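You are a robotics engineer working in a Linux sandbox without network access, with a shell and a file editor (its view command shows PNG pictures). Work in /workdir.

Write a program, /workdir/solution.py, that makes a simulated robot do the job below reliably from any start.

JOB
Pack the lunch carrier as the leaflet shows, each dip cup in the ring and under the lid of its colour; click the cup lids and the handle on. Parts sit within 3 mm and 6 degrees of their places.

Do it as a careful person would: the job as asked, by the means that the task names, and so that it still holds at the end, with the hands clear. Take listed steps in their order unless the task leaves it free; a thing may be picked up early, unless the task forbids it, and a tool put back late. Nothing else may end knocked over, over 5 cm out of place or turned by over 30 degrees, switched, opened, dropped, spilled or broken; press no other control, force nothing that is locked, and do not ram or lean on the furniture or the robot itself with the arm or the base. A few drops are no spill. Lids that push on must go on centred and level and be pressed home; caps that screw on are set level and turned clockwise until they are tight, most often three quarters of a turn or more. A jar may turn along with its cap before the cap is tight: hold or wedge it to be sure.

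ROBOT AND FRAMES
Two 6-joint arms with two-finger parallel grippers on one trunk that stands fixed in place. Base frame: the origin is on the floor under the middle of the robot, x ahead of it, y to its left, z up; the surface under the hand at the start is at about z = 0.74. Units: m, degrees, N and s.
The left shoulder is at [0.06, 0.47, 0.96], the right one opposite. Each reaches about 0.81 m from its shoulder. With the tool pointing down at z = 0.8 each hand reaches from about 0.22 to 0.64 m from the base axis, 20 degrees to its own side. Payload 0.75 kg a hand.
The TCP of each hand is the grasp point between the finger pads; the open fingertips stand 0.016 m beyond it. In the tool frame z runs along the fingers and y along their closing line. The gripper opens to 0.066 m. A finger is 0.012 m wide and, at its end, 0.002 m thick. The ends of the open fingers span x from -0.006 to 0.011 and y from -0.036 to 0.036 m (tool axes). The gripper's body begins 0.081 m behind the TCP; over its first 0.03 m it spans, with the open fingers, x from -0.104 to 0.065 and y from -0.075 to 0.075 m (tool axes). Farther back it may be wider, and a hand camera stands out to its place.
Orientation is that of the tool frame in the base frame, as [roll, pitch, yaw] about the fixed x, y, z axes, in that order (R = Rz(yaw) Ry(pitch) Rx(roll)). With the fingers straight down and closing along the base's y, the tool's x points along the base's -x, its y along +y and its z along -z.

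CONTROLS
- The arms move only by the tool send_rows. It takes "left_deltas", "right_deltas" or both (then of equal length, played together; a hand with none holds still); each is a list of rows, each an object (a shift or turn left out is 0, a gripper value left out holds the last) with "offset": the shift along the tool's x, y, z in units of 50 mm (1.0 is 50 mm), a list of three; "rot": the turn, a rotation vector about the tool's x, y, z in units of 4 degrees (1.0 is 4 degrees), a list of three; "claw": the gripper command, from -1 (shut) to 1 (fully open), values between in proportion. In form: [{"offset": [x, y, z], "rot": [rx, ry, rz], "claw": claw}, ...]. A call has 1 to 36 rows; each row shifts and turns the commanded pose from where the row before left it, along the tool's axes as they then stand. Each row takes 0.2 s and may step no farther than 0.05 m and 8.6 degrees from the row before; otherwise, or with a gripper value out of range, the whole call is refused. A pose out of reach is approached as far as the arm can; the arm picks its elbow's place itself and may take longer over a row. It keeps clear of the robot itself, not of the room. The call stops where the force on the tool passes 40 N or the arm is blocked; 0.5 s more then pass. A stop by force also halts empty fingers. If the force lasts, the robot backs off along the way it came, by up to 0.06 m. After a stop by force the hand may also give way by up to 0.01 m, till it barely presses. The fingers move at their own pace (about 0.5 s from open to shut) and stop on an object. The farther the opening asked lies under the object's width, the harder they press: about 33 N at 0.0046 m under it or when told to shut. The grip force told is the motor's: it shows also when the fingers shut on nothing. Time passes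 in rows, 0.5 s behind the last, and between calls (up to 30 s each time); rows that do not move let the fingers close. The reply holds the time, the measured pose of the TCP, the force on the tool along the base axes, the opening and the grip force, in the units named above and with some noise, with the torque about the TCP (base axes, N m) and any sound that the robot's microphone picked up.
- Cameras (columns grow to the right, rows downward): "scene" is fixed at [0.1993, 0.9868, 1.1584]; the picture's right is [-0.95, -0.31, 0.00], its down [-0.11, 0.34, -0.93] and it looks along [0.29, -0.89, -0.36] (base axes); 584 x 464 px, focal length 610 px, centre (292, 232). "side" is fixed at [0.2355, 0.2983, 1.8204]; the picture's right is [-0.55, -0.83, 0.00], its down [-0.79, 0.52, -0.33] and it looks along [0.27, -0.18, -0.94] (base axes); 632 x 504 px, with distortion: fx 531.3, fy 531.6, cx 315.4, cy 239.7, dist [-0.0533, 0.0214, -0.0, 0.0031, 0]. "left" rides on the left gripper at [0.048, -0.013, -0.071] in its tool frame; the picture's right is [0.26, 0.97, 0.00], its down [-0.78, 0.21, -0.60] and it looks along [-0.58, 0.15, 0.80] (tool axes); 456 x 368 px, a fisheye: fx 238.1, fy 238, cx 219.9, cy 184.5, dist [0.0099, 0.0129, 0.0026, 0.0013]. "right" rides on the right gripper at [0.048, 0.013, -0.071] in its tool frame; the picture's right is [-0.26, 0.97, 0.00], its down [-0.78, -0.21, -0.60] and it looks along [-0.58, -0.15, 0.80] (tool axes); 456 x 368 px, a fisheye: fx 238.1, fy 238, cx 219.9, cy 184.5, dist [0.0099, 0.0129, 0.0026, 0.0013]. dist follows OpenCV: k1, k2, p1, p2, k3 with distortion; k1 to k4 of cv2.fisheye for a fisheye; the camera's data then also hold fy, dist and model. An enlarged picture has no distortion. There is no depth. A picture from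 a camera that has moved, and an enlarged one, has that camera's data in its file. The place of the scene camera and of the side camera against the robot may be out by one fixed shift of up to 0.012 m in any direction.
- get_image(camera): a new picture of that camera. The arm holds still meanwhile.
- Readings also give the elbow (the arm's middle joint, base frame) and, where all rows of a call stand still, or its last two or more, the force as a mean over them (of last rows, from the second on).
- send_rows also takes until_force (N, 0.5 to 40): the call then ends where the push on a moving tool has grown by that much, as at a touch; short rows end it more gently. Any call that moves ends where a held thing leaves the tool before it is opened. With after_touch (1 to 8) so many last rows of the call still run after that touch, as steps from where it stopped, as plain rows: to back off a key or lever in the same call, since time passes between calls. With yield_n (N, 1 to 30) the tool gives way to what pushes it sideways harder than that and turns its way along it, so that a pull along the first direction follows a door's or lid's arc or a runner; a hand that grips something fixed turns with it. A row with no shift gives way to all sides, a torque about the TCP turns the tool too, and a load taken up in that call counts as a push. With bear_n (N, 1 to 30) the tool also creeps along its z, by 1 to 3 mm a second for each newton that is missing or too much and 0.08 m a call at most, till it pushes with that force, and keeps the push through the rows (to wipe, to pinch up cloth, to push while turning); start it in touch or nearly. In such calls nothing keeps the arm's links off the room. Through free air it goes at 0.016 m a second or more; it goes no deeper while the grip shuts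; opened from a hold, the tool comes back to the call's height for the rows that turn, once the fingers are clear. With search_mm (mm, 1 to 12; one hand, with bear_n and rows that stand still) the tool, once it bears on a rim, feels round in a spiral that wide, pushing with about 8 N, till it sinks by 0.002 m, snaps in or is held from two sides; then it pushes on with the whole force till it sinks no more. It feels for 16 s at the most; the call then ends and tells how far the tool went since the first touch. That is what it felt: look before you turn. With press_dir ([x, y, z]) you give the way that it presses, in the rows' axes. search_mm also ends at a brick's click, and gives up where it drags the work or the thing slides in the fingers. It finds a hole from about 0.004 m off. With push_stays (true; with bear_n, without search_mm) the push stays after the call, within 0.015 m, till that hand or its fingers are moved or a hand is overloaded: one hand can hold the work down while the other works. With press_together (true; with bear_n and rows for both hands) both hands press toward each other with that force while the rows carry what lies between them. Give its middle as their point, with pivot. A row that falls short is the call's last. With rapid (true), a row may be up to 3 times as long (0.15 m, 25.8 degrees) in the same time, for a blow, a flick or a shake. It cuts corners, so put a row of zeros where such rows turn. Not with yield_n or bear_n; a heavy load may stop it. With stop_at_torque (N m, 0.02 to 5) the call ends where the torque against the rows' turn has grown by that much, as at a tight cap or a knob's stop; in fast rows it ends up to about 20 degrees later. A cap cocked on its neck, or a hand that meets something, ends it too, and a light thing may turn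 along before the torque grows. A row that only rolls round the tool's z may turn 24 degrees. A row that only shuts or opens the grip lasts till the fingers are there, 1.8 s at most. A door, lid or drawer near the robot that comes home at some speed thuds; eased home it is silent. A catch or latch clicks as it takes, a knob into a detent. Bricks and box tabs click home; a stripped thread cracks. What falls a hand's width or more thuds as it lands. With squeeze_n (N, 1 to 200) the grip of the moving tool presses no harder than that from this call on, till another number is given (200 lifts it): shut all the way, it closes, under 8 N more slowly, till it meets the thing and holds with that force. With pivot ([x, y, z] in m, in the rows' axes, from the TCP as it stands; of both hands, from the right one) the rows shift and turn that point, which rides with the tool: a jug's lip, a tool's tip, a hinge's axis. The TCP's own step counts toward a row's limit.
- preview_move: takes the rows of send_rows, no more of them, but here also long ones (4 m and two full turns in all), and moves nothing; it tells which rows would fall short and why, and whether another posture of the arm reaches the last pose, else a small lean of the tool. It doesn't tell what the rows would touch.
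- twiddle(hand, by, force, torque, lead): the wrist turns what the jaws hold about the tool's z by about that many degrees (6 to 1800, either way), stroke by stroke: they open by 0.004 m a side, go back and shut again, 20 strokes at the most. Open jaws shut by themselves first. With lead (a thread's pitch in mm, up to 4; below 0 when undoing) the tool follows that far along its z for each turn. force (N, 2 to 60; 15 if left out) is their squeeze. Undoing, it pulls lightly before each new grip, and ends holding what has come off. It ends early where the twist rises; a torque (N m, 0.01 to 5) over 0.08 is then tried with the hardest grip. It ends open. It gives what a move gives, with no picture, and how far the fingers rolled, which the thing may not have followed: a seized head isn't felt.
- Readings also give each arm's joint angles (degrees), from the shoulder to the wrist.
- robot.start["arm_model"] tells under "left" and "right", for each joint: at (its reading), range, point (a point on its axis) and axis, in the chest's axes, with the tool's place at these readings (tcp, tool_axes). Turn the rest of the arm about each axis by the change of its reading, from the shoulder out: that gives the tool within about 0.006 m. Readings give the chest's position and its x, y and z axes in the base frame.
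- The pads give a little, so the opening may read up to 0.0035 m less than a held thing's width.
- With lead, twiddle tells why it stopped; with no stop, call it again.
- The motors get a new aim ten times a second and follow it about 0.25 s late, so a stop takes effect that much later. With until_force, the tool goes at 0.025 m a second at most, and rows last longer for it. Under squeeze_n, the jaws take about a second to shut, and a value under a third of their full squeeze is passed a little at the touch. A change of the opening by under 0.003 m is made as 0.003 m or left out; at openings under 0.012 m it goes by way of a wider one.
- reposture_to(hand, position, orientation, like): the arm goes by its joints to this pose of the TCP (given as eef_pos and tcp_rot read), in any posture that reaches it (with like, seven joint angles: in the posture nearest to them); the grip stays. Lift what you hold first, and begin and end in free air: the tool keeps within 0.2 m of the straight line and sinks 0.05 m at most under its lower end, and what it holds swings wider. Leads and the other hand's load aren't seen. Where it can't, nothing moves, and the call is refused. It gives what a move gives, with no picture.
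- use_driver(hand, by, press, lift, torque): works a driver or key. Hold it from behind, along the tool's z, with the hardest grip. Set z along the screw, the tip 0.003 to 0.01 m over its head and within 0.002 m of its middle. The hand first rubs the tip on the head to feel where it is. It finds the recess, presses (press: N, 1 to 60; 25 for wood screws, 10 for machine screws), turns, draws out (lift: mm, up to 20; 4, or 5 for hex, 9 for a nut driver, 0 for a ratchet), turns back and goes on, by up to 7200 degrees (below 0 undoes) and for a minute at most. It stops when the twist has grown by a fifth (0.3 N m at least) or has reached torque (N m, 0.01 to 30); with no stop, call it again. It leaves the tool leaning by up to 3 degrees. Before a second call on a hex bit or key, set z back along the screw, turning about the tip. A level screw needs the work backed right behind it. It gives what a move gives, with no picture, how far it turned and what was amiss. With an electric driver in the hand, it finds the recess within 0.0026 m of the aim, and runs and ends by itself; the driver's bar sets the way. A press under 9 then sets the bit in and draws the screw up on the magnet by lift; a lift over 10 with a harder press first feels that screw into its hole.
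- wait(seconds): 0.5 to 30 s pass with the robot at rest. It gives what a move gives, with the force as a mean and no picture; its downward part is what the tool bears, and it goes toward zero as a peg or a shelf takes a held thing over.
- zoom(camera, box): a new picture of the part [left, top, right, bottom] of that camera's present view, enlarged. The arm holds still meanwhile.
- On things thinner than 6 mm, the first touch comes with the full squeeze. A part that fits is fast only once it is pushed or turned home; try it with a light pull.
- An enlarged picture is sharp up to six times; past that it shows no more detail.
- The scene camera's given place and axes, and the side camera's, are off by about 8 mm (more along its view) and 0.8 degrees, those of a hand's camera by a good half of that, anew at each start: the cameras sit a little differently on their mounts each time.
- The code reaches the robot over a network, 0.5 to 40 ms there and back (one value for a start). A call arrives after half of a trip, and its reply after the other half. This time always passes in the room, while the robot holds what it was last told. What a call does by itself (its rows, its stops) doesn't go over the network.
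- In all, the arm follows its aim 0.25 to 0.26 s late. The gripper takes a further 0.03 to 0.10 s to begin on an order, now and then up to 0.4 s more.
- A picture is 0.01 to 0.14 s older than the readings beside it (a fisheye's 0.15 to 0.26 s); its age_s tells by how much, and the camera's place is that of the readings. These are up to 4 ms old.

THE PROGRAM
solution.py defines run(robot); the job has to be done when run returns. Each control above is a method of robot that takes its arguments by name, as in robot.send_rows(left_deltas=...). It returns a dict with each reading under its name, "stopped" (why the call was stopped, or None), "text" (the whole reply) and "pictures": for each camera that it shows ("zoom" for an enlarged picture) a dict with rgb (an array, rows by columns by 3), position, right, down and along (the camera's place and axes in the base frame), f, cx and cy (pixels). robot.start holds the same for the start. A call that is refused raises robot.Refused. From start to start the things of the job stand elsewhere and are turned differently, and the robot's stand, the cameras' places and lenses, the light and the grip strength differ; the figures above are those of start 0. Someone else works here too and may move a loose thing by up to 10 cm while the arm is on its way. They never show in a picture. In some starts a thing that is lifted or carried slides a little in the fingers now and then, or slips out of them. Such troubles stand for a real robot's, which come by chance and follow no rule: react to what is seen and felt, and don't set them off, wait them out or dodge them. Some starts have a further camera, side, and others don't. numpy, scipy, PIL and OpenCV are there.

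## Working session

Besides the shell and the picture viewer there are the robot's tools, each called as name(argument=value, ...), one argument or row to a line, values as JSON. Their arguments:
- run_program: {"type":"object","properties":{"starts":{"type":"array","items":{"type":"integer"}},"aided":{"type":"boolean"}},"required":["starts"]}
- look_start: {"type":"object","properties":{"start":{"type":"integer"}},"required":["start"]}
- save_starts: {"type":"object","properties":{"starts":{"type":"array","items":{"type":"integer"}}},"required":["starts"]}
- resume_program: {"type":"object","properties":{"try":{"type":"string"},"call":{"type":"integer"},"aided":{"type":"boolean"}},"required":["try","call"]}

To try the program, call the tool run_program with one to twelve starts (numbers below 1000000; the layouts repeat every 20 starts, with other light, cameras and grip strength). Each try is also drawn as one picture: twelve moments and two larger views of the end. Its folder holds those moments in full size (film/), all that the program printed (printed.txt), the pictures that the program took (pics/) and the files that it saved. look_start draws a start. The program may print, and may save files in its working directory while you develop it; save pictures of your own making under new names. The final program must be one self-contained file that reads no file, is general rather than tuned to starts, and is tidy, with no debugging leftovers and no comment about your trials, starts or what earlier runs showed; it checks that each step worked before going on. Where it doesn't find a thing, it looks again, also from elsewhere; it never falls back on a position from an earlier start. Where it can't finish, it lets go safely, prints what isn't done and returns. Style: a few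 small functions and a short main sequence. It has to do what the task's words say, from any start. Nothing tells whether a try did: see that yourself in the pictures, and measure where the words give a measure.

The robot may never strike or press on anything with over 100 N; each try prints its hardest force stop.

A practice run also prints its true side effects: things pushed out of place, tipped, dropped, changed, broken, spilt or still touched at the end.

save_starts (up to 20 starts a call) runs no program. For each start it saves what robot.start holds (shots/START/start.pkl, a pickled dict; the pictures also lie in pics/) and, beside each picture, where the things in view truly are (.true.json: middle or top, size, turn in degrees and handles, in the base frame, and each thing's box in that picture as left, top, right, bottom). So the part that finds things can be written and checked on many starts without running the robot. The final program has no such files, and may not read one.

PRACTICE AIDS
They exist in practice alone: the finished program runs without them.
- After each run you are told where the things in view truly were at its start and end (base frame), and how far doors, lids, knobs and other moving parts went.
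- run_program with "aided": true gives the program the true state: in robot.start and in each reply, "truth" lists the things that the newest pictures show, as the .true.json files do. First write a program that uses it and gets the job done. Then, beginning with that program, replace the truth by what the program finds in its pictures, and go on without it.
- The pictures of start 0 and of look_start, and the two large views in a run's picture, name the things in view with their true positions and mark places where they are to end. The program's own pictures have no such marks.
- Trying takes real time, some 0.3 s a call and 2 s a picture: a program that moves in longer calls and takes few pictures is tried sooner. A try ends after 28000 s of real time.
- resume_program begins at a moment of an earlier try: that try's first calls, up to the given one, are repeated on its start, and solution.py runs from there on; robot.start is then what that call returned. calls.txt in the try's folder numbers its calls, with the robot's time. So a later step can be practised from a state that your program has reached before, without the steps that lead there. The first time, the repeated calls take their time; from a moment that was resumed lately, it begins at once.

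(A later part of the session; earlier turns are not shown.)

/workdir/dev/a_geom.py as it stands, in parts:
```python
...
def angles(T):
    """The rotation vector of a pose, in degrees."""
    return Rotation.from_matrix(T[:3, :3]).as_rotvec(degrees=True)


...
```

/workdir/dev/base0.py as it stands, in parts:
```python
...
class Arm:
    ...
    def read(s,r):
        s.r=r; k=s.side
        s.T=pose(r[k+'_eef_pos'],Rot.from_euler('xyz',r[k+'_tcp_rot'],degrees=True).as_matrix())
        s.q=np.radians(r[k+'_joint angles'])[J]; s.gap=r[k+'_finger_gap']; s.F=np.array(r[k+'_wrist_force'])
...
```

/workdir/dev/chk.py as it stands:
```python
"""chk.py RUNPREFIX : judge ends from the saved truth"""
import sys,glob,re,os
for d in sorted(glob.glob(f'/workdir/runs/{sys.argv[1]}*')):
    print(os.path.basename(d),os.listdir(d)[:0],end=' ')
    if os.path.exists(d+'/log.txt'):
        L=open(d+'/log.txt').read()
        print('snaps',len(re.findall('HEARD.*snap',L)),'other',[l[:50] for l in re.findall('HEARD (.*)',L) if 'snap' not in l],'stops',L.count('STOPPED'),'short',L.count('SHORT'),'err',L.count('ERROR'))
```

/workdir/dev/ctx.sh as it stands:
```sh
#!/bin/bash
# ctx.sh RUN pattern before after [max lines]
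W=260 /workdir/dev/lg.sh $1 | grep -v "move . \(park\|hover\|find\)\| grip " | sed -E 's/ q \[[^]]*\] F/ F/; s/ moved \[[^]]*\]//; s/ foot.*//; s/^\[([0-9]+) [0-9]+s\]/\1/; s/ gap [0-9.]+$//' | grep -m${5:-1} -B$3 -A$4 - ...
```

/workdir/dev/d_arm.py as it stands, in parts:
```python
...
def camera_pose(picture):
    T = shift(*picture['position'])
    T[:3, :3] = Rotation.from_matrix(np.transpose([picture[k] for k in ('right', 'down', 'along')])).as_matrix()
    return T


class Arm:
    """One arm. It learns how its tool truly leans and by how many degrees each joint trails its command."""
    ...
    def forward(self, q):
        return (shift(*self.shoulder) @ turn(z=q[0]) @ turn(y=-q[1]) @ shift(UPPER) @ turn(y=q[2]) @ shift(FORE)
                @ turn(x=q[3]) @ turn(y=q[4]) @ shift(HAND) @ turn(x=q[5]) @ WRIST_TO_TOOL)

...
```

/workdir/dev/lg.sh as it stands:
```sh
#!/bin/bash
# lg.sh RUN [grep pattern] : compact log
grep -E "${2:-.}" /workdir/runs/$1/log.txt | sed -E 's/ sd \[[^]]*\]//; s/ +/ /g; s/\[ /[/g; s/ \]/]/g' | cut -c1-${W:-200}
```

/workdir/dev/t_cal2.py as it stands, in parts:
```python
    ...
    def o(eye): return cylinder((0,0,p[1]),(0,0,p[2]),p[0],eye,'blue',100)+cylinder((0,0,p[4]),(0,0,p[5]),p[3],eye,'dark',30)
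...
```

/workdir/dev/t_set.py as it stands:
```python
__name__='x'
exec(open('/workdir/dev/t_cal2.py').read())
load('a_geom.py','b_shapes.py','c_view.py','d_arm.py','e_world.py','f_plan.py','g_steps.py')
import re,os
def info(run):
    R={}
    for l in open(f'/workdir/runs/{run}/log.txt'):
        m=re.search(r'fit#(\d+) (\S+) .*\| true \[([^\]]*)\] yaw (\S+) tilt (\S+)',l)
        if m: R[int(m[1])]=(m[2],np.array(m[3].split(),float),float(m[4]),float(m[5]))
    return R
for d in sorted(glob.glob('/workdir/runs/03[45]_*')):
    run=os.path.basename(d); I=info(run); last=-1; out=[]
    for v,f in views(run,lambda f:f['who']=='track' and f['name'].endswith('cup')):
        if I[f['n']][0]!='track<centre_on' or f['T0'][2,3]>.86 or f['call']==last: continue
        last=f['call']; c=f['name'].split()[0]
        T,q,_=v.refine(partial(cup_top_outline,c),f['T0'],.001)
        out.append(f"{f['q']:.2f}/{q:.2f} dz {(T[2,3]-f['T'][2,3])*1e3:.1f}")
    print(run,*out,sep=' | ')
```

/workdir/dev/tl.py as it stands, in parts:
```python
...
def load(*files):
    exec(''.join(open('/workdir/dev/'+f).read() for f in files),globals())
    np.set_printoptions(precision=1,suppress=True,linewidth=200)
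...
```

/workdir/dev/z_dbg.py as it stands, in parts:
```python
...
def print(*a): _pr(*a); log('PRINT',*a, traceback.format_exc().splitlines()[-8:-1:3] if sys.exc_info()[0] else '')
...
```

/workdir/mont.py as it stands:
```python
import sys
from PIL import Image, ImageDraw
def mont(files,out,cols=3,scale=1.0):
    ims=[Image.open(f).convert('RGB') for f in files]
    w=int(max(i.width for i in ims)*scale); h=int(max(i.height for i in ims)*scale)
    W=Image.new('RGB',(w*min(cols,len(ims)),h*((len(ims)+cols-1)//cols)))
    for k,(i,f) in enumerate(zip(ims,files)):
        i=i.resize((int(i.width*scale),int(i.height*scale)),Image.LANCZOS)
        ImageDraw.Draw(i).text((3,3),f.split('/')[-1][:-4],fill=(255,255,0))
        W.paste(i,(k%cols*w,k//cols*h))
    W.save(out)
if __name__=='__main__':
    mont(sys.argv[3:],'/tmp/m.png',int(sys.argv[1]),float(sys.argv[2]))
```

run_program(
  starts=[20,24,25,29,30,31,33,34],
  aided=true,
)

```text
start 20: the program ran to its end; ended at 863 s after 545 calls; force stops 0; side effects: none; picture: runs/038_start20/film.png
truly, at the start (base frame, m): carrier frame middle [0.491, 0.145, 0.824], turned -114.0 degrees; blue rice tin middle [0.45, 0.48, 0.769], turned -90.0 degrees; red adobo tin middle [0.61, 0.48, 0.769], turned -90.0 degrees; yellow dip tin middle [0.433, -0.064, 0.769], turned 90.0 degrees; red dip cup middle [0.631, 0.297, 0.757], turned 140.0 degrees; yellow dip cup middle [0.386, 0.337, 0.757], turned 89.0 degrees; green dip cup middle [0.558, 0.357, 0.757], turned 140.0 degrees; carrier lid middle [0.595, -0.09, 0.759], turned 1.0 degrees; red cup lid middle [0.453, 0.353, 0.749], turned 71.0 degrees; yellow cup lid middle [0.6, -0.322, 0.745], turned 6.0 degrees; green cup lid middle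 [0.673, -0.237, 0.749], turned -16.0 degrees; carrier handle middle [0.475, -0.24, 0.775], turned 0.0 degrees; carrier lid tray middle [0.53, -0.14, 0.748], turned -90.0 degrees; rice and adobo tray middle [0.53, 0.43, 0.746], turned -90.0 degrees
truly, at the end (base frame, m): carrier frame middle [0.403, 0.122, 0.824], turned 2.0 degrees; blue rice tin middle [0.404, 0.122, 0.772], turned -177.0 degrees; red adobo tin middle [0.404, 0.122, 0.817], turned -178.0 degrees; yellow dip tin middle [0.404, 0.123, 0.862], turned -178.0 degrees; red dip cup middle [0.433, 0.141, 0.858], turned -137.0 degrees; yellow dip cup middle [0.406, 0.088, 0.858], turned -15.0 degrees; green dip cup middle [0.374, 0.138, 0.858], turned -49.0 degrees; carrier lid middle [0.403, 0.122, 0.897], turned 50.0 degrees; red cup lid middle [0.433, 0.141, 0.871], turned 29.0 degrees; yellow cup lid middle [0.406, 0.088, 0.871], turned -24.0 degrees; green cup lid middle [0.374, 0.138, 0.871], turned -148.0 degrees; carrier handle middle [0.403, 0.122, 0.922], turned 2.0 degrees; rice and adobo tray middle [0.53, 0.43, 0.746], turned -90.0 degrees

start 24: the program ran to its end; ended at 1952 s after 1223 calls; force stops 0; side effects: none; picture: runs/038_start24/film.png
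truly, at the start (base frame, m): carrier frame middle [0.405, 0.12, 0.824], turned -7.0 degrees; blue rice tin middle [0.396, 0.466, 0.769], turned -2.0 degrees; red adobo tin middle [0.56, 0.43, 0.769], turned -90.0 degrees; yellow dip tin middle [0.421, -0.105, 0.769], turned 94.0 degrees; red dip cup middle [0.58, 0.285, 0.757], turned -90.0 degrees; yellow dip cup middle [0.425, 0.326, 0.757], turned -150.0 degrees; green dip cup middle [0.515, 0.285, 0.757], turned -90.0 degrees; carrier lid middle [0.574, -0.11, 0.759], turned 92.0 degrees; red cup lid middle [0.438, 0.254, 0.749], turned -91.0 degrees; yellow cup lid middle [0.519, -0.376, 0.745], turned -24.0 degrees; green cup lid middle [0.605, -0.265, 0.749], turned -90.0 degrees; carrier handle middle [0.384, -0.28, 0.775], turned 137.0 degrees; carrier lid tray middle [0.48, -0.19, 0.748], turned -90.0 degrees; rice and adobo tray middle [0.48, 0.38, 0.746], turned -90.0 degrees
truly, at the end (base frame, m): carrier frame middle [0.365, 0.07, 0.824], turned -2.0 degrees; blue rice tin middle [0.366, 0.069, 0.772], turned -2.0 degrees; red adobo tin middle [0.365, 0.07, 0.817], turned 178.0 degrees; yellow dip tin middle [0.365, 0.07, 0.862], turned 178.0 degrees; red dip cup middle [0.395, 0.086, 0.858], turned -71.0 degrees; yellow dip cup middle [0.363, 0.036, 0.858], turned 78.0 degrees; green dip cup middle [0.336, 0.087, 0.858], turned 120.0 degrees; carrier lid middle [0.574, -0.11, 0.759], turned 92.0 degrees; red cup lid middle [0.395, 0.086, 0.871], turned -116.0 degrees; yellow cup lid middle [0.363, 0.036, 0.871], turned 10.0 degrees; green cup lid middle [0.517, 0.329, 0.749], turned -40.0 degrees; carrier handle middle [0.384, -0.28, 0.775], turned 137.0 degrees; rice and adobo tray middle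 [0.48, 0.371, 0.746], turned -90.0 degrees; carrier lid tray middle [0.48, -0.19, 0.748], turned -90.0 degrees
Trouble: the fingers missed the frame.
Trouble: the frame is not where it was.
Trouble: the left arm stopped: stopped in row 5 (left hand): the held thing left the tool; the commanded pose is now the measured one.
Trouble: the yellow cap does not slip into place.
Trouble: the yellow cap does not slip into place.
Trouble: the yellow cap does not slip into place.
Trouble: the yellow cap is not seen in the hand.
Trouble: the yellow cap does not slip into place.
Trouble: the green cap does not slip into place.
Trouble: the green cap is not seen in the hand.
Trouble: the fingers missed the green cap.
Trouble: the fingers missed the green cap.
Trouble: the left arm stopped: out of reach.
Trouble: the place for the green cap is not seen.
Trouble: the green cap does not slip into place.
Trouble: the place for the green cap is not seen.
NOT DONE 10 ['green cap']

start 25: the program ran to its end; ended at 855 s after 552 calls; force stops 0; side effects: none; picture: runs/038_start25/film.png
truly, at the start (base frame, m): carrier frame middle [0.465, 0.112, 0.824], turned 12.0 degrees; blue rice tin middle [0.45, 0.43, 0.769], turned -90.0 degrees; red adobo tin middle [0.61, 0.43, 0.769], turned -90.0 degrees; yellow dip tin middle [0.427, -0.116, 0.769], turned 65.0 degrees; red dip cup middle [0.637, 0.26, 0.757], turned -109.0 degrees; yellow dip cup middle [0.427, 0.304, 0.757], turned 81.0 degrees; green dip cup middle [0.565, 0.285, 0.757], turned -90.0 degrees; carrier lid middle [0.61, -0.14, 0.759], turned -90.0 degrees; red cup lid middle [0.481, 0.263, 0.749], turned 95.0 degrees; yellow cup lid middle [0.595, -0.288, 0.749], turned -90.0 degrees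; green cup lid middle [0.649, -0.292, 0.749], turned 93.0 degrees; carrier handle middle [0.475, -0.29, 0.775], turned 0.0 degrees; carrier lid tray middle [0.53, -0.19, 0.748], turned -90.0 degrees; rice and adobo tray middle [0.53, 0.38, 0.746], turned -90.0 degrees
truly, at the end (base frame, m): carrier frame middle [0.413, 0.075, 0.824], turned 9.0 degrees; blue rice tin middle [0.413, 0.075, 0.772], turned -170.0 degrees; red adobo tin middle [0.413, 0.075, 0.817], turned -170.0 degrees; yellow dip tin middle [0.412, 0.074, 0.862], turned 9.0 degrees; red dip cup middle [0.386, 0.052, 0.858], turned 142.0 degrees; yellow dip cup middle [0.407, 0.107, 0.858], turned -167.0 degrees; green dip cup middle [0.445, 0.062, 0.858], turned -106.0 degrees; carrier lid middle [0.413, 0.073, 0.897], turned -65.0 degrees; red cup lid middle [0.386, 0.052, 0.871], turned -103.0 degrees; yellow cup lid middle [0.407, 0.107, 0.871], turned -50.0 degrees; green cup lid middle [0.445, 0.062, 0.871], turned -95.0 degrees; carrier handle middle [0.413, 0.075, 0.922], turned 9.0 degrees; rice and adobo tray middle [0.529, 0.38, 0.746], turned -90.0 degrees; carrier lid tray middle [0.529, -0.19, 0.748], turned -90.0 degrees

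start 29: the program ran to its end; ended at 429 s after 255 calls; force stops 0; side effects: none; picture: runs/038_start29/film.png
truly, at the start (base frame, m): carrier frame middle [0.495, 0.129, 0.824], turned -177.0 degrees; blue rice tin middle [0.4, 0.48, 0.769], turned -90.0 degrees; red adobo tin middle [0.56, 0.48, 0.769], turned -90.0 degrees; yellow dip tin middle [0.4, -0.095, 0.769], turned -90.0 degrees; red dip cup middle [0.556, 0.348, 0.757], turned 36.0 degrees; yellow dip cup middle [0.355, 0.32, 0.757], turned -162.0 degrees; green dip cup middle [0.481, 0.24, 0.754], turned 134.0 degrees; carrier lid middle [0.56, -0.09, 0.759], turned -90.0 degrees; red cup lid middle [0.447, 0.335, 0.749], turned -90.0 degrees; yellow cup lid middle [0.545, -0.238, 0.749], turned -90.0 degrees; green cup lid middle [0.605, -0.215, 0.749], turned -90.0 degrees; carrier handle middle [0.425, -0.24, 0.775], turned 0.0 degrees; carrier lid tray middle [0.48, -0.14, 0.748], turned -90.0 degrees; rice and adobo tray middle [0.48, 0.43, 0.746], turned -90.0 degrees
truly, at the end (base frame, m): carrier frame middle [0.323, 0.152, 0.824], turned -136.0 degrees; blue rice tin middle [0.402, 0.48, 0.769], turned -90.0 degrees; red adobo tin middle [0.562, 0.48, 0.769], turned -90.0 degrees; yellow dip tin middle [0.4, -0.095, 0.769], turned -90.0 degrees; red dip cup middle [0.558, 0.348, 0.757], turned 36.0 degrees; yellow dip cup middle [0.357, 0.321, 0.757], turned -162.0 degrees; green dip cup middle [0.479, 0.396, 0.757], turned 164.0 degrees; carrier lid middle [0.56, -0.09, 0.759], turned -90.0 degrees; red cup lid middle [0.449, 0.335, 0.749], turned -90.0 degrees; yellow cup lid middle [0.48, 0.551, 0.749], turned -75.0 degrees; green cup lid middle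 [0.347, 0.384, 0.749], turned 30.0 degrees; carrier handle middle [0.424, -0.24, 0.775], turned 0.0 degrees; rice and adobo tray middle [0.483, 0.43, 0.746], turned -90.0 degrees; carrier lid tray middle [0.48, -0.14, 0.748], turned -90.0 degrees
Trouble: the frame is not where it was.
Trouble: the frame is not where it was.
Trouble: the frame is not where it was.
Trouble: the frame is not where it was.
Trouble: the frame is not where it was.
Trouble: the frame is not where it was.
Trouble: the frame is not where it was.
Trouble: the frame is not where it was.
NOT DONE 1 ['frame']

start 30: the program ran to its end; ended at 829 s after 540 calls; force stops 0; side effects: none; picture: runs/038_start30/film.png
truly, at the start (base frame, m): carrier frame middle [0.482, 0.206, 0.824], turned 161.0 degrees; blue rice tin middle [0.4, 0.53, 0.769], turned -90.0 degrees; red adobo tin middle [0.56, 0.53, 0.769], turned -90.0 degrees; yellow dip tin middle [0.4, -0.045, 0.769], turned -90.0 degrees; red dip cup middle [0.606, 0.362, 0.757], turned 10.0 degrees; yellow dip cup middle [0.34, 0.399, 0.757], turned -44.0 degrees; green dip cup middle [0.518, 0.4, 0.757], turned 8.0 degrees; carrier lid middle [0.56, -0.04, 0.759], turned -90.0 degrees; red cup lid middle [0.447, 0.385, 0.749], turned -90.0 degrees; yellow cup lid middle [0.545, -0.188, 0.749], turned -90.0 degrees; green cup lid middle [0.605, -0.214, 0.749], turned -143.0 degrees; carrier handle middle [0.425, -0.19, 0.775], turned 0.0 degrees; carrier lid tray middle [0.48, -0.09, 0.748], turned -90.0 degrees; rice and adobo tray middle [0.48, 0.48, 0.746], turned -90.0 degrees
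truly, at the end (base frame, m): carrier frame middle [0.354, 0.163, 0.824], turned -178.0 degrees; blue rice tin middle [0.354, 0.163, 0.772], turned -178.0 degrees; red adobo tin middle [0.354, 0.163, 0.817], turned -178.0 degrees; yellow dip tin middle [0.354, 0.162, 0.862], turned -178.0 degrees; red dip cup middle [0.383, 0.18, 0.858], turned 53.0 degrees; yellow dip cup middle [0.356, 0.127, 0.858], turned -137.0 degrees; green dip cup middle [0.325, 0.177, 0.858], turned 147.0 degrees; carrier lid middle [0.355, 0.162, 0.897], turned -73.0 degrees; red cup lid middle [0.383, 0.18, 0.871], turned 47.0 degrees; yellow cup lid middle [0.356, 0.127, 0.871], turned 2.0 degrees; green cup lid middle [0.325, 0.177, 0.871], turned 83.0 degrees; carrier handle middle [0.354, 0.163, 0.922], turned 2.0 degrees; rice and adobo tray middle [0.482, 0.479, 0.746], turned -90.0 degrees

start 31: the program ran to its end; ended at 913 s after 592 calls; force stops 0; side effects: none; picture: runs/038_start31/film.png
truly, at the start (base frame, m): carrier frame middle [0.434, 0.233, 0.824], turned -3.0 degrees; blue rice tin middle [0.35, 0.53, 0.769], turned -90.0 degrees; red adobo tin middle [0.51, 0.53, 0.769], turned -90.0 degrees; yellow dip tin middle [0.35, -0.045, 0.769], turned -90.0 degrees; red dip cup middle [0.514, 0.378, 0.757], turned 176.0 degrees; yellow dip cup middle [0.31, 0.398, 0.757], turned 135.0 degrees; green dip cup middle [0.465, 0.385, 0.757], turned -90.0 degrees; carrier lid middle [0.51, -0.04, 0.759], turned -90.0 degrees; red cup lid middle [0.401, 0.359, 0.749], turned 71.0 degrees; yellow cup lid middle [0.445, -0.279, 0.745], turned 2.0 degrees; green cup lid middle [0.563, -0.142, 0.749], turned 5.0 degrees; carrier handle middle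 [0.375, -0.19, 0.775], turned 0.0 degrees; carrier lid tray middle [0.43, -0.09, 0.748], turned -90.0 degrees; rice and adobo tray middle [0.43, 0.48, 0.746], turned -90.0 degrees; lunch carrier leaflet middle [0.724, 0.18, 0.873], turned -87.0 degrees
truly, at the end (base frame, m): carrier frame middle [0.318, 0.187, 0.824], turned 3.0 degrees; blue rice tin middle [0.318, 0.187, 0.772], turned -178.0 degrees; red adobo tin middle [0.318, 0.187, 0.817], turned -177.0 degrees; yellow dip tin middle [0.318, 0.187, 0.862], turned -176.0 degrees; red dip cup middle [0.347, 0.205, 0.858], turned -145.0 degrees; yellow dip cup middle [0.321, 0.152, 0.858], turned 96.0 degrees; green dip cup middle [0.288, 0.201, 0.858], turned 49.0 degrees; carrier lid middle [0.32, 0.187, 0.897], turned -87.0 degrees; red cup lid middle [0.347, 0.205, 0.871], turned 28.0 degrees; yellow cup lid middle [0.321, 0.152, 0.871], turned -24.0 degrees; green cup lid middle [0.288, 0.201, 0.871], turned 176.0 degrees; carrier handle middle [0.318, 0.187, 0.922], turned 3.0 degrees; rice and adobo tray middle [0.433, 0.478, 0.746], turned -90.0 degrees
Trouble: the green ring was not found.
Trouble: the green cap has moved.

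start 33: the program ran to its end; ended at 988 s after 630 calls; force stops 0; side effects: none; picture: runs/038_start33/film.png
truly, at the start (base frame, m): carrier frame middle [0.437, 0.11, 0.824], turned 0.0 degrees; blue rice tin middle [0.4, 0.48, 0.769], turned -90.0 degrees; red adobo tin middle [0.56, 0.48, 0.769], turned -90.0 degrees; yellow dip tin middle [0.4, -0.095, 0.769], turned -90.0 degrees; red dip cup middle [0.615, 0.295, 0.757], turned -10.0 degrees; yellow dip cup middle [0.359, 0.303, 0.757], turned -171.0 degrees; green dip cup middle [0.435, 0.25, 0.754], turned -4.0 degrees; carrier lid middle [0.56, -0.09, 0.759], turned -90.0 degrees; red cup lid middle [0.441, 0.353, 0.749], turned 17.0 degrees; yellow cup lid middle [0.545, -0.238, 0.749], turned -90.0 degrees; green cup lid middle [0.622, -0.224, 0.749], turned 51.0 degrees; carrier handle middle [0.362, -0.224, 0.755], turned 180.0 degrees; carrier lid tray middle [0.48, -0.14, 0.748], turned -90.0 degrees; rice and adobo tray middle [0.48, 0.43, 0.746], turned -90.0 degrees
truly, at the end (base frame, m): carrier frame middle [0.358, 0.103, 0.824], turned 9.0 degrees; blue rice tin middle [0.358, 0.103, 0.772], turned -170.0 degrees; red adobo tin middle [0.359, 0.103, 0.817], turned -170.0 degrees; yellow dip tin middle [0.359, 0.104, 0.862], turned -171.0 degrees; red dip cup middle [0.385, 0.125, 0.858], turned 80.0 degrees; yellow dip cup middle [0.364, 0.071, 0.858], turned 155.0 degrees; green dip cup middle [0.327, 0.115, 0.858], turned -150.0 degrees; carrier lid middle [0.358, 0.103, 0.897], turned -49.0 degrees; red cup lid middle [0.385, 0.125, 0.871], turned -19.0 degrees; yellow cup lid middle [0.364, 0.071, 0.871], turned -172.0 degrees; green cup lid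 middle [0.327, 0.115, 0.871], turned 163.0 degrees; carrier handle middle [0.358, 0.103, 0.922], turned -171.0 degrees; rice and adobo tray middle [0.48, 0.43, 0.746], turned -90.0 degrees; carrier lid tray middle [0.48, -0.14, 0.748], turned -90.0 degrees
Trouble: the yellow cap has moved.
Trouble: the lid does not slip into place.

start 34: the program ran to its end; ended at 904 s after 571 calls; force stops 0; side effects: none; picture: runs/038_start34/film.png
truly, at the start (base frame, m): carrier frame middle [0.512, 0.129, 0.824], turned 17.0 degrees; blue rice tin middle [0.361, 0.509, 0.769], turned 69.0 degrees; red adobo tin middle [0.561, 0.469, 0.769], turned -179.0 degrees; yellow dip tin middle [0.4, -0.095, 0.769], turned -90.0 degrees; red dip cup middle [0.593, 0.365, 0.757], turned 12.0 degrees; yellow dip cup middle [0.332, 0.329, 0.757], turned -64.0 degrees; green dip cup middle [0.493, 0.34, 0.757], turned -90.0 degrees; carrier lid middle [0.56, -0.09, 0.759], turned -90.0 degrees; red cup lid middle [0.412, 0.365, 0.749], turned -82.0 degrees; yellow cup lid middle [0.563, -0.261, 0.749], turned 111.0 degrees; green cup lid middle [0.618, -0.231, 0.749], turned -168.0 degrees; carrier handle middle [0.403, -0.219, 0.753], turned -170.0 degrees; rice and adobo tray middle [0.458, 0.436, 0.746], turned -90.0 degrees; carrier lid tray middle [0.48, -0.14, 0.748], turned -90.0 degrees; lunch carrier leaflet middle [0.772, 0.151, 0.873], turned -93.0 degrees
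truly, at the end (base frame, m): carrier frame middle [0.338, 0.116, 0.824], turned 13.0 degrees; blue rice tin middle [0.338, 0.115, 0.772], turned 13.0 degrees; red adobo tin middle [0.338, 0.115, 0.817], turned -167.0 degrees; yellow dip tin middle [0.337, 0.115, 0.862], turned -167.0 degrees; red dip cup middle [0.363, 0.138, 0.858], turned 45.0 degrees; yellow dip cup middle [0.345, 0.082, 0.858], turned -151.0 degrees; green dip cup middle [0.306, 0.125, 0.858], turned 66.0 degrees; carrier lid middle [0.336, 0.115, 0.897], turned -61.0 degrees; red cup lid middle [0.363, 0.138, 0.871], turned -118.0 degrees; yellow cup lid middle [0.345, 0.082, 0.871], turned -52.0 degrees; green cup lid middle [0.306, 0.125, 0.871], turned -31.0 degrees; carrier handle middle [0.338, 0.116, 0.922], turned -167.0 degrees; rice and adobo tray middle [0.458, 0.436, 0.746], turned -90.0 degrees; carrier lid tray middle [0.48, -0.14, 0.748], turned -90.0 degrees
Trouble: the left arm stopped: stopped in row 6 (left hand): the held thing left the tool; the commanded pose is now the measured one.
```

```bash
cd /workdir; python dev/chk.py 038 | cut -c1-70; grep -h find_fingers runs/03[4-7]_*/log.txt | sed -E 's/.* q ([0-9.]+) (\[[^]]*\]).*/\1 \2/; s/ +/ /g' | sort -n | tr '\n' ';' | cut -c1-1800; echo; dev/lg.sh 038_start29 "plan frame|frame q" | sed -E 's/moved \[[^]]*\]//; s/foot.*//' | cut -c1-135 | tail -24 | head -12
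```

```text
038_start20 [] snaps 4 other [] stops 0 short 0 err 0
038_start24 [] snaps 2 other [] stops 1 short 1 err 0
038_start25 [] snaps 4 other [] stops 0 short 0 err 0
038_start29 [] snaps 0 other [] stops 0 short 0 err 0
038_start30 [] snaps 4 other [] stops 0 short 0 err 0
038_start31 [] snaps 4 other [] stops 0 short 0 err 0
038_start33 [] snaps 4 other [] stops 0 short 0 err 0
038_start34 [] snaps 4 other [] stops 1 short 0 err 0
0.76 [-2.4 3.2 -3.6];0.78 [ 2.1 -5.5 -4.1];0.80 [-6.9 -0.4 2.3];0.81 [ 4.8 -1.9 1.6];0.82 [ 6.2 -2.2 -3.4];0.82 [-1.9 -0.6 10.4];0.82 [-3. 4. -0.8];0.83 [ 0.6 -3.5 -4.6];0.83 [ 0.7 -1.3 -4.1];0.83 [ 0.9 -2.3 -4.5];0.83 [ 1.1 -3.7 0.6];0.83 [ 2.1 -5.4 -4.1];0.83 [ 7.1 -1.7 -9.2];0.83 [-0.8 -2.4 -1.4];0.83 [-1.3 3.3 -2.6];0.83 [-5.2 1.4 0.8];0.83 [-7.4 -3.3 6. ];0.84 [ 0.5 -4.2 0. ];0.84 [ 1.7 -5.3 0.7];0.84 [ 2. 0.7 -0.5];0.84 [ 3.5 -2.5 -4.1];0.84 [ 6.7 6.5 -1.1];0.84 [-0.7 -1.6 -1.5];0.84 [-1.5 -6.8 1.7];0.84 [-3.2 -7.1 2.8];0.84 [-4.8 -4.2 8.7];0.84 [-5.4 -1.8 7. ];0.84 [12.7 -1.5 -7.3];0.85 [ 7.1 1. -0.6];0.85 [-0.2 6.2 3. ];0.85 [-0.4 3.1 4.3];0.85 [-2. 1.8 -1.4];0.85 [-2.4 3.2 -3.7];0.85 [-2.7 0.2 -1.7];0.85 [-3.2 1.4 2. ];0.85 [-3.4 -4.3 2.5];0.85 [-7. -3.1 7.4];0.85 [2.9 1.8 1.1];0.86 [ 0.5 -0.6 5.2];0.86 [ 1.4 -2.1 2.7];0.86 [ 2. 2.2 -4.5];0.86 [ 2.3 -1.5 0.2];0.86 [ 2.5 -2.7 1.7];0.86 [ 2.5 -5.5 -2.8];0.86 [ 3.2 1.9 -3.9];0.86 [ 4.5 -2.8 1.6];0.86 [-0.3 2.9 7.2];0.86 [-0.3 4. -2.1];0.86 [-0.5 -1.2 2.3];0.86 [-0.7 -0.1 4.2];0.86 [-0.9 3.5 -4.5];0.86 [-1. 2.4 2.1];0.86 [-2.3 -3.2 4.2];0.86 [-3.2 4.3 -0.3];0.86 [-3.3 1.2 -1.2];0.86 [-3.6 4.7 2.7];0.86 [-3.7 1.9 4.5];0.86 [-5.8 -1.6 6.2];0.86 [-6.9 -0.4 2.3];0.86 [0.2 4.3 3.2];0.86 [1.6 2.7 2. ];0.86 [3. 3.6 1.5];0.87 [-1.8 -3.9 0.7];

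[178 306s] fit#42 examine<scan frame q 0.68 [324.8 156.1 740.5] yaw 44.7 lean [-0.2 0.1]  | true [323. 152. 824.] yaw -136.0 tilt 0 
[178 306s] plan frame 0.1s left start [324.5 155.2 740.] yaw -135.3 lean [-0. 0.] axis [0.0, 0.0, -1.0] goal [350. 116.7 740.] yaw 180.
[182 314s] fit#43 examine<pick_up frame q 0.57 [324.6 156.5 742.8] yaw -136.6 lean [-0.6 -3.8]  | true [323. 152. 824.] yaw -136.0 tilt
[188 322s] fit#44 examine<scan frame q 0.68 [324.8 155.3 741.1] yaw 44.7 lean [-0.1 0.1]  | true [323. 152. 824.] yaw -136.0 tilt 0 
[188 322s] plan frame 0.2s left start [324.6 154.8 740.] yaw -135.3 lean [-0. 0.] axis [0.0, 0.0, -1.0] goal [350. 116.7 740.] yaw 180.
[192 329s] fit#45 examine<pick_up frame q 0.57 [324.8 156.5 744.] yaw -136.7 lean [-0.6 -4.]  | true [323. 152. 824.] yaw -136.0 tilt 0
[198 337s] fit#46 examine<scan frame q 0.68 [324.4 155.3 741.] yaw 44.7 lean [-0. 0.1]  | true [323. 152. 824.] yaw -136.0 tilt 0 
[198 337s] plan frame 0.1s left start [324.3 154.9 740.] yaw -135.3 lean [-0. 0.] axis [0.0, 0.0, -1.0] goal [350. 116.7 740.] yaw 180.
[202 344s] fit#47 examine<pick_up frame q 0.58 [324.3 157. 743.6] yaw -136.7 lean [-0.7 -3.9]  | true [323. 152. 824.] yaw -136.0 tilt 
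[208 352s] fit#48 examine<scan frame q 0.68 [324.1 155.2 741.2] yaw 44.7 lean [-0. -0.]  | true [323. 152. 824.] yaw -136.0 tilt 0 
[208 352s] plan frame 0.1s left start [324.2 154.8 740.] yaw -135.3 lean [-0. -0.] axis [0.0, 0.0, -1.0] goal [350. 116.7 740.] yaw 180
[212 360s] fit#49 examine<pick_up frame q 0.57 [324.7 156.3 743.9] yaw -136.7 lean [-0.6 -3.9]  | true [323. 152. 824.] yaw -136.0 tilt
```

```bash
cd /workdir; dev/ctx.sh 038_start24 "PRINT Trouble: the fingers missed the frame" 5 0 | cut -c1-135; dev/ctx.sh 038_start24 "PRINT Trouble: the yellow cap does" 17 0 | grep -v " move " | cut -c1-135; python mont.py 2 0.8 runs/037_start24/f0001.jpg runs/037_start24/f0011.jpg
```

```text
126 fit#34 examine<pick_up frame q 0.63 [404.9 118.9 738.1] yaw 172.9 lean [-2.4 -1.3] | true [405. 120. 824.] yaw -7.0 tilt 0
127 move l pick_up to [332.5 116.7 932.9] miss [-0.8 -0.8 -2.9] 0.2deg F [9.7 -12.8 0.1]
129 fit#35 pick_up<fetch frame q 0.62 [408. 111.3 741.1] yaw 173.2 lean [1.3 -1.3] | true [405. 120. 824.] yaw -7.0 tilt 0
130 move l pick_up to [334.8 121.8 926.7] miss [-1.5 -0.1 -0.8] 0.0deg F [9.5 -12.8 0.]
131 move l pick_up to [333.8 120.9 886.7] miss [-0.1 -0.8 0.1] 0.3deg F [1.7 -0.6 5.7]
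132 PRINT Trouble: the fingers missed the frame. [' set_down(bench, *fetch(bench, name, [T for spot in spots for T in turned(name, spot
509 fit#172 track<descend yellow cap q 0.36 [371. 38.3 869.9] yaw -88.1 lean [0. -0.1] | true [375. 44. 878.] yaw 40.0 tilt 1
509 fit#173 track<descend yellow cap q 0.64 [372.6 43.3 870.7] yaw -92.4 lean [14.2 1.8] | true [375. 44. 878.] yaw 40.0 tilt 1
509 MISS yellow cap h 10 [-6.7 3. -1.3] [1.9 -14.3 -3.9]
512 fit#174 track<descend yellow cap q 0.38 [370.7 35.6 876.1] yaw -88.0 lean [0.1 0.3] | true [377. 39. 883.] yaw 43.0 tilt 14
512 fit#175 track<descend yellow cap q 0.60 [371.5 40.5 876.1] yaw -93.2 lean [0.7 3.8] | true [377. 39. 883.] yaw 43.0 tilt 14
512 MISS yellow cap h 10 [-3.9 1.8 4.1] [3.8 -0.7 -5.]
515 fit#176 track<centre_on yellow cap q 0.42 [371.5 33.7 871.1] yaw -87.9 lean [0.7 0.2] | true [380. 38. 878.] yaw 54.0 tilt 10
515 fit#177 track<centre_on yellow cap q 0.59 [375.4 36.8 869.8] yaw -82.5 lean [7.3 -1.2] | true [380. 38. 878.] yaw 54.0 tilt 10
518 fit#178 track<centre_on yellow cap q 0.50 [371.2 35.4 867.4] yaw -82.8 lean [7.3 -1.2] | true [378. 41. 877.] yaw 54.0 tilt 5
518 fit#179 track<centre_on yellow cap q 0.59 [375.8 36. 864.5] yaw -81.8 lean [13.1 -0.5] | true [378. 41. 877.] yaw 54.0 tilt 5
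521 fit#180 track<centre_on yellow cap q 0.38 [374.3 28.8 864.1] yaw -81.4 lean [13.3 -0.7] | true [379. 38. 877.] yaw 54.0 tilt 6
521 fit#181 track<centre_on yellow cap q 0.60 [377.7 31.8 862.1] yaw -89.4 lean [17. 6.9] | true [379. 38. 877.] yaw 54.0 tilt 6
521 PRINT Trouble: the yellow cap does not slip into place. [' arm, goal = centre_on(bench, name, filled_ring_outline, cup_top_outline,
```

View /tmp/m.png

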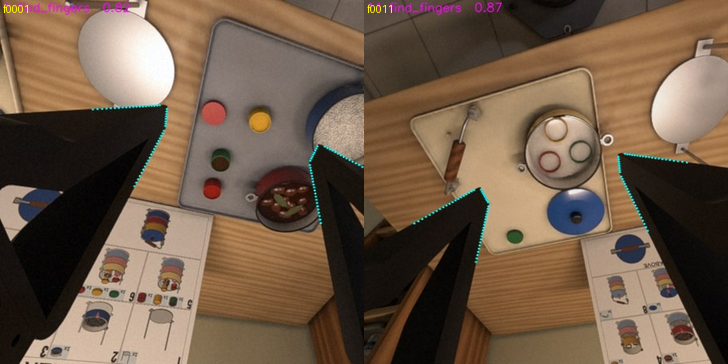

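```bash
cd /workdir; dev/lg.sh 038_start24 "see_past<centre_on|CONFIRM|PRINT|find_rings|STEP [5-9]|STEP 10" | sed -E 's/moved (\[[^]]*\])/\1/; s/ yaw \S+ lean \[[^]]*\]//; s/ yaw \S+ tilt.*//; s/ \[.  .*//; s/see_past<centre_on//; s/^\[[0-9]+ [0-9]+s\] //' | sed -n '4,48p' | cut -c1-110
```

```text
CONFIRM blue tin [0.7 -0.5 -0.9] [-0.4 0. 1.4] proud -0.4
CONFIRM red tin [-0.3 -1.5 -0.6] [0.1 -0.1 -0.2] proud -0.5
CONFIRM yellow tin [0.3 0.4 -0.1] [0.7 -0.2 -0.8] proud 0.8
STEP 5 seat_cup ['red cup'] cpu 89
fit#78 examine<find_rings yellow tin q 0.78 [364. 73.5 833.1] [-2.8 -0.7 -1.8] | true [369. 76. 862.]
fit#79 find_rings<centre_on red ring q 0.83 [393.7 91.3 841.1] [0.2 0.6 1.] 
fit#80 find_rings<centre_on yellow ring q 0.79 [365.9 38.8 840.6] [0.6 -1.4 0.5] 
fit#81 find_rings<centre_on green ring q 0.84 [334.5 89.3 840.8] [-0. -0.6 0.7] 
fit#85  red ring q 0.85 [393. 88.5 840.1] [-0.4 -2.2 -0.] 
fit#87  red ring q 0.76 [393. 88.7 839.6] [-0. 0.2 -0.5] 
CONFIRM red cup [1.8 -1.7 1.2] [0.6 -0.1 -0.] proud 1.4
STEP 6 seat_cup ['yellow cup'] cpu 91
fit#98  yellow ring q 0.86 [370.7 39.1 841.7] [5.5 -1.1 1.6] 
fit#102  yellow ring q 0.83 [370.3 39.1 841.9] [-0.5 -0. 0.1] 
CONFIRM yellow cup [-0.6 2.3 0.4] [0.7 -1. 0.] proud 0.7
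STEP 7 seat_cup ['green cup'] cpu 96
fit#119  green ring q 0.84 [338.2 84.7 838.8] [3.7 -5.2 -1.3] 
fit#132  green ring q 0.83 [339. 85.7 839.3] [0.8 1.1 0.4] 
CONFIRM green cup [0.5 0.9 -0.2] [0.4 0.8 -0.] proud 0.1
STEP 8 cap_cup ['red cap'] cpu 105
fit#150  red cup q 0.79 [394.3 86.8 862.1] [0.9 -3.9 1.] | true [399. 93. 858.]
fit#152  red cup q 0.79 [394.8 87.5 862.2] [0.5 0.7 0.1] | true [399. 93. 858.]
CONFIRM red cap [-3.1 -1.4 -5.2] [0.1 0.1 -0.] proud -5.2
STEP 9 cap_cup ['yellow cap'] cpu 107
fit#161  yellow cup q 0.76 [369.1 37.4 861.7] [3.9 -2.8 0.6] | true [372. 41. 858.]
fit#163  yellow cup q 0.81 [369.9 36.5 862.] [0.8 -0.9 0.3] | true [372. 41. 858.]
PRINT Trouble: the yellow cap does not slip into place. [' arm, goal = centre_on(bench, name, filled_ring_outl
fit#187  yellow cup q 0.74 [369. 36.1 861.7] [3.8 -4.2 0.6] | true [371. 38. 858.]
fit#189  yellow cup q 0.80 [369.4 34.2 861.7] [0.3 -1.9 0.] | true [371. 38. 858.]
PRINT Trouble: the yellow cap does not slip into place. [' arm, goal = centre_on(bench, name, filled_ring_outl
fit#213  yellow cup q 0.79 [368.6 33.4 862.3] [3.3 -6.9 1.2] | true [371. 37. 858.]
fit#215  yellow cup q 0.81 [368.9 32.9 861.6] [0.4 -0.5 -0.8] | true [371. 37. 858.]
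PRINT Trouble: the yellow cap does not slip into place. [' arm, goal = centre_on(bench, name, filled_ring_outl
fit#239  yellow cup q 0.82 [370.6 31.4 861.8] [5.3 -8.9 0.7] | true [373. 34. 858.]
fit#241  yellow cup q 0.81 [371.4 29.8 861.4] [0.8 -1.5 -0.3] | true [373. 34. 858.]
PRINT Trouble: the yellow cap is not seen in the hand. [' settle(arm, arm, goal, 0.004)', ' if proud(arm.load,
fit#260  yellow cup q 0.76 [370.8 31.6 863.6] [5.6 -8.7 2.5] | true [373. 35. 858.]
fit#264  yellow cup q 0.82 [371.1 31.5 863.3] [0.3 -0.1 -0.3] | true [373. 35. 858.]
PRINT Trouble: the yellow cap does not slip into place. [' arm, goal = centre_on(bench, name, filled_ring_outl
fit#286  yellow cup q 0.74 [371. 31.2 862.4] [5.7 -9.1 1.3] | true [373. 33. 858.]
fit#289  yellow cup q 0.82 [371.1 29. 861.7] [0.1 -2.2 -0.7] | true [373. 33. 858.]
CONFIRM yellow cap [-0. 1.4 3.3] [-0.1 0.2 -0.] proud 3.4
STEP 10 cap_cup ['green cap'] cpu 167
fit#309  green cup q 0.81 [336.5 71.4 861.8] [2. -18.5 0.7] | true [337. 77. 858.]
fit#322  green cup q 0.60 [336.5 71.6 861.9] [0.1 0.2 0.] | true [337. 77. 858.]
```

```bash
cd /workdir; dev/lg.sh 038_start24 "fit#(15[7-9]|16[0-9]|17[01]) " | sed -E 's/ moved (\[[^]]*\])//; s/foot.*//; s/^\[[0-9]+ [0-9]+s\] //' | cut -c1-125; python mont.py 5 0.6 runs/038_start24/f0{159,160,162,164,165,166,167,168,169,170}.jpg
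```

```text
fit#157 confirm<confirm red cap q 0.59 [392.8 84.7 857.] yaw 29.8 lean [-0.1 -0.1] | true [399. 92. 872.] yaw -136.0 tilt 0 
fit#158 examine<pick_up yellow cap q 0.73 [358.5 285.7 739.2] yaw -60.0 lean [0.7 0.7] | true [359. 286. 749.] yaw 66.0 tilt 
fit#159 pick_up<fetch yellow cap q 0.78 [358.5 286. 740.3] yaw -60.0 lean [0.1 0.1] | true [359. 286. 749.] yaw 66.0 tilt 0 
fit#160 track<centre_on yellow cap q 0.67 [368.5 45.8 927.1] yaw -87.8 lean [-0.7 0.] | true [371. 49. 936.] yaw 40.0 tilt 1 
fit#161 see_past<centre_on yellow cup q 0.76 [369.1 37.4 861.7] yaw -88.1 lean [-0.1 -1.2] | true [372. 41. 858.] yaw 107.0 t
fit#162 track<descend yellow cap q 0.71 [370.3 40. 906.9] yaw -88.3 lean [-0. -0.5] | true [372. 43. 916.] yaw 39.0 tilt 1 
fit#163 see_past<centre_on yellow cup q 0.81 [369.9 36.5 862.] yaw -88.2 lean [-0. -0.1] | true [372. 41. 858.] yaw 107.0 til
fit#164 track<descend yellow cap q 0.35 [370.9 37.6 871.3] yaw -88.2 lean [-0.1 -0.] | true [375. 43. 880.] yaw 39.0 tilt 1 
fit#165 track<descend yellow cap q 0.64 [372.9 40.9 872.4] yaw -93.0 lean [-1.2 0.2] | true [375. 43. 880.] yaw 39.0 tilt 1 
fit#166 track<descend yellow cap q 0.40 [370.4 36. 871.1] yaw -88.0 lean [0.3 -0.2] | true [375. 41. 877.] yaw 44.0 tilt 0 
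fit#167 track<descend yellow cap q 0.64 [373.2 37.9 869.6] yaw -92.9 lean [1. 0.4] | true [375. 41. 877.] yaw 44.0 tilt 0 
fit#168 track<descend yellow cap q 0.37 [368.6 36.8 873.1] yaw -88.2 lean [0. 0.1] | true [374. 43. 880.] yaw 49.0 tilt 1 
fit#169 track<descend yellow cap q 0.64 [371.6 39.4 872.] yaw -83.3 lean [0.1 0.1] | true [374. 43. 880.] yaw 49.0 tilt 1 
fit#170 track<descend yellow cap q 0.35 [369.6 39.1 872.6] yaw -87.9 lean [0. -0.2] | true [374. 44. 881.] yaw 45.0 tilt 1 
fit#171 track<descend yellow cap q 0.66 [372.5 41.6 872.4] yaw -83.1 lean [-0.4 -0.2] | true [374. 44. 881.] yaw 45.0 tilt 1 
```

View /tmp/m.png

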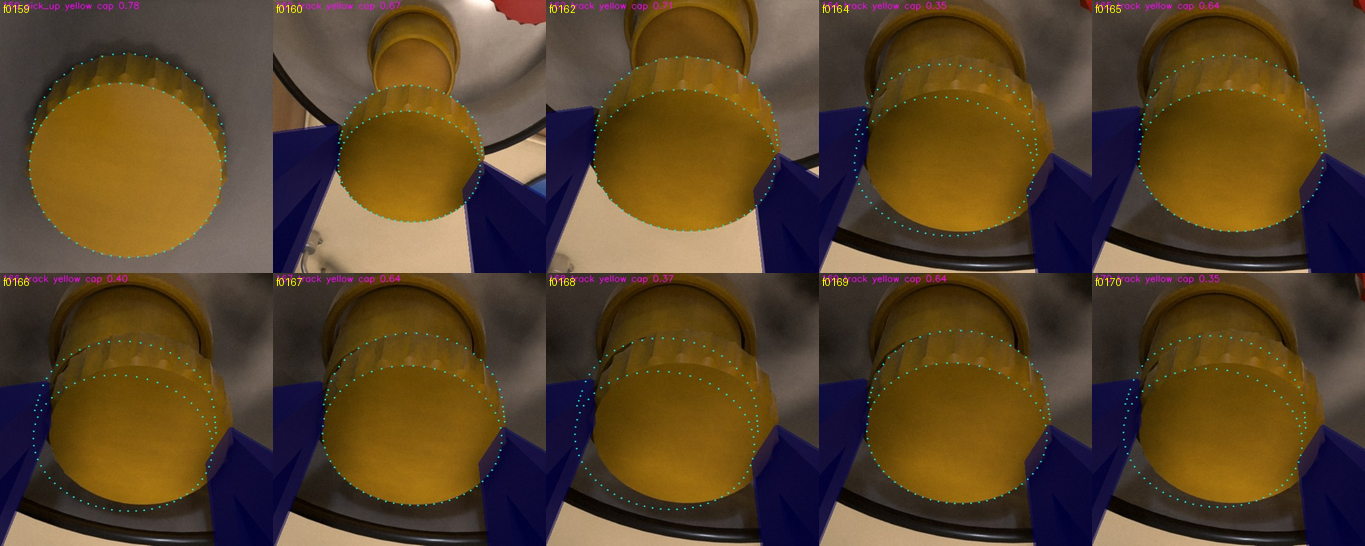

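```bash
cd /workdir/dev; cat > t_bias.py <<'E'
exec(open('/workdir/dev/t_set.py').read().split('for d in')[0])
for run in sys.argv[1:]:
    d='/workdir/runs/'+run; S=pickle.load(open(d+'/state1.pkl','rb')); M=pickle.load(open(d+'/moves.pkl','rb')); F=pickle.load(open(d+'/fits.pkl','rb'))
    for a in S['arms']:
        arm=Arm.__new__(Arm); arm.__dict__.update(a); A=[];B=[];Y=[]
        for m in M:
            if m['arm']!=arm.side: continue
            f=next((f for f in F if f['call']==m['call']+1),None)
            if f is None: continue
            P=camera_pose(f['pic'])@inv(arm.told_camera); Rd=arm.forward(m['q'])
            if norm((P-Rd)[:3,3])>.012: continue
            A.append(np.c_[np.eye(3),Rd[:3,:3]]); B.append((P-Rd)[:3,3]*1e3); Y.append(norm(angles(inv(P)@Rd)))
        if len(A)<4: continue
        x=np.linalg.lstsq(np.concatenate(A),np.concatenate(B),rcond=.02)[0]; res=np.array(B)-np.array(A)@x
        print(run,arm.side,len(A),'bias',arm.bias*1e3,'max',norm(B,axis=1).max().round(1),'base',x[:3],'tool',x[3:],'res',res.std(0),'rot',np.median(Y).round(2))
E
python t_bias.py 038_start24 038_start20 038_start25 038_start30 038_start31 038_start33 037_start26 036_start18; ./lg.sh 038_start24 | grep -A3 -B1 "fit#164 " | cut -c1-140; python - <<'E'
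import pickle,numpy as np
from scipy.spatial.transform import Rotation as R
np.set_printoptions(precision=1,suppress=True)
for s in 0,4,24,25,33:
    st=pickle.load(open(f'/workdir/shots/{s}/start.pkl','rb')); o=[]
    for side in 'left','right':
        M=R.from_euler('xyz',st[side+'_tcp_rot'],degrees=True).as_matrix(); o.append(M.T@(np.array(st['pictures'][side]['position'])-st[side+'_eef_pos'])*1e3)
    print(s,*o)
E
```

```text
038_start24 left 202 bias [3.3 1.6 2.9] max 8.1 base [3.4 0.7 2.4] tool [ 3.2 -0.7  2.7] res [0.2 0.2 0.2] rot 0.15
038_start24 right 9 bias [-0.1  0.6 -0.6] max 0.7 base [-0.1  0.5 -0. ] tool [ 0.  -0.1  0.1] res [0.1 0.1 0.2] rot 0.09
038_start20 left 49 bias [ 0.7 -0.3  0.9] max 0.9 base [ 0.  -0.2  0.4] tool [-0.1  0.   0.1] res [0.1 0.2 0.2] rot 0.11
038_start20 right 11 bias [ 0.1  0.1 -0.3] max 0.5 base [-0.   0.  -0.1] tool [-0.2 -0.2  0. ] res [0.1 0.2 0.1] rot 0.11
038_start25 left 47 bias [-0.5 -0.5  0.7] max 0.7 base [-0.3 -0.   0.1] tool [-0.1  0.  -0. ] res [0.1 0.1 0.2] rot 0.1
038_start25 right 11 bias [ 0.1  0.  -0.2] max 0.5 base [-0. -0. -0.] tool [-0.2 -0.2 -0.1] res [0.1 0.2 0.1] rot 0.07
038_start30 left 47 bias [ 0.3 -0.4  0.7] max 0.7 base [0.  0.1 0. ] tool [-0.1  0.  -0.2] res [0.1 0.1 0.2] rot 0.09
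038_start30 right 11 bias [-0.1 -0.1 -0.4] max 0.4 base [ 0.1 -0.1 -0.1] tool [-0.1  0.1  0. ] res [0.1 0.1 0.2] rot 0.08
038_start31 left 50 bias [0.5 0.  0.5] max 0.5 base [-0.   0.1 -0.1] tool [-0.1  0.1 -0.1] res [0.1 0.1 0.1] rot 0.06
038_start31 right 11 bias [ 0.1  0.1 -0.1] max 0.6 base [0.4 0.  0.3] tool [-0.   0.2  0.1] res [0.1 0.1 0.2] rot 0.06
038_start33 left 53 bias [ 0.7 -0.4  0.5] max 0.7 base [ 0.2 -0.2  0.1] tool [-0.   0.2  0.1] res [0.2 0.1 0.1] rot 0.08
038_start33 right 14 bias [-0.  -0.1 -0.2] max 0.5 base [ 0.  -0.2 -0.2] tool [-0.1  0.1 -0.2] res [0.2 0.1 0.2] rot 0.1
037_start26 left 60 bias [ 0.1 -0.9  0.7] max 0.7 base [-0.2 -0.1  0.2] tool [-0.  -0.   0.1] res [0.1 0.2 0.2] rot 0.11
037_start26 right 12 bias [-0.1  0.1 -0.5] max 0.5 base [-0.2  0.2 -0.9] tool [-0.2 -0.2 -0.8] res [0.2 0.1 0.2] rot 0.13
036_start18 left 48 bias [ 0.4 -0.1  0.4] max 0.8 base [-0.1 -0.2 -0.3] tool [-0.1  0.  -0.2] res [0.1 0.1 0.2] rot 0.1
036_start18 right 13 bias [-0.1 -0.1 -0.2] max 0.5 base [-0.  -0.   0.6] tool [-0.1 -0.1  0.6] res [0.1 0.2 0.2] rot 0.09
[496 733s] move l descend to [369.6 34.8 891.] miss [0.5 -0.3 -0.3] 0.1deg q [-9. 60. 43.] F [2.5 -1.7 5.1] gap 38.5
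[497 733s] fit#164 track<descend yellow cap q 0.35 [370.9 37.6 871.3] yaw -88.2 lean [-0.1 -0.] moved [0.5 1.3 -0.4] | true [375. 43. 880.] 
[497 733s] fit#165 track<descend yellow cap q 0.64 [372.9 40.9 872.4] yaw -93.0 lean [-1.2 0.2] moved [-0.4 1.7 1.7] | true [375. 43. 880.] 
[497 733s] MISS yellow cap h 10 [-4.3 3.2 0.4] [0.2 1.2 -4.9]
[498 735s] move l steer to [372.8 37.8 903.9] miss [0.7 -2.4 -3.2] 0.6deg q [-8. 62. 43.] F [-1.8 1.7 -6.9] gap 38.5
0 [ 48.  -13.7 -70.3] [ 48.2  12.6 -71.3]
4 [ 48.7 -12.5 -70.7] [ 47.9  12.8 -71.1]
24 [ 51.4 -14.4 -68.1] [ 48.   12.2 -71.6]
25 [ 47.6 -12.3 -70.3] [ 48.2  12.8 -71.2]
33 [ 48.8 -12.4 -70.5] [ 48.1  12.9 -71.2]
```

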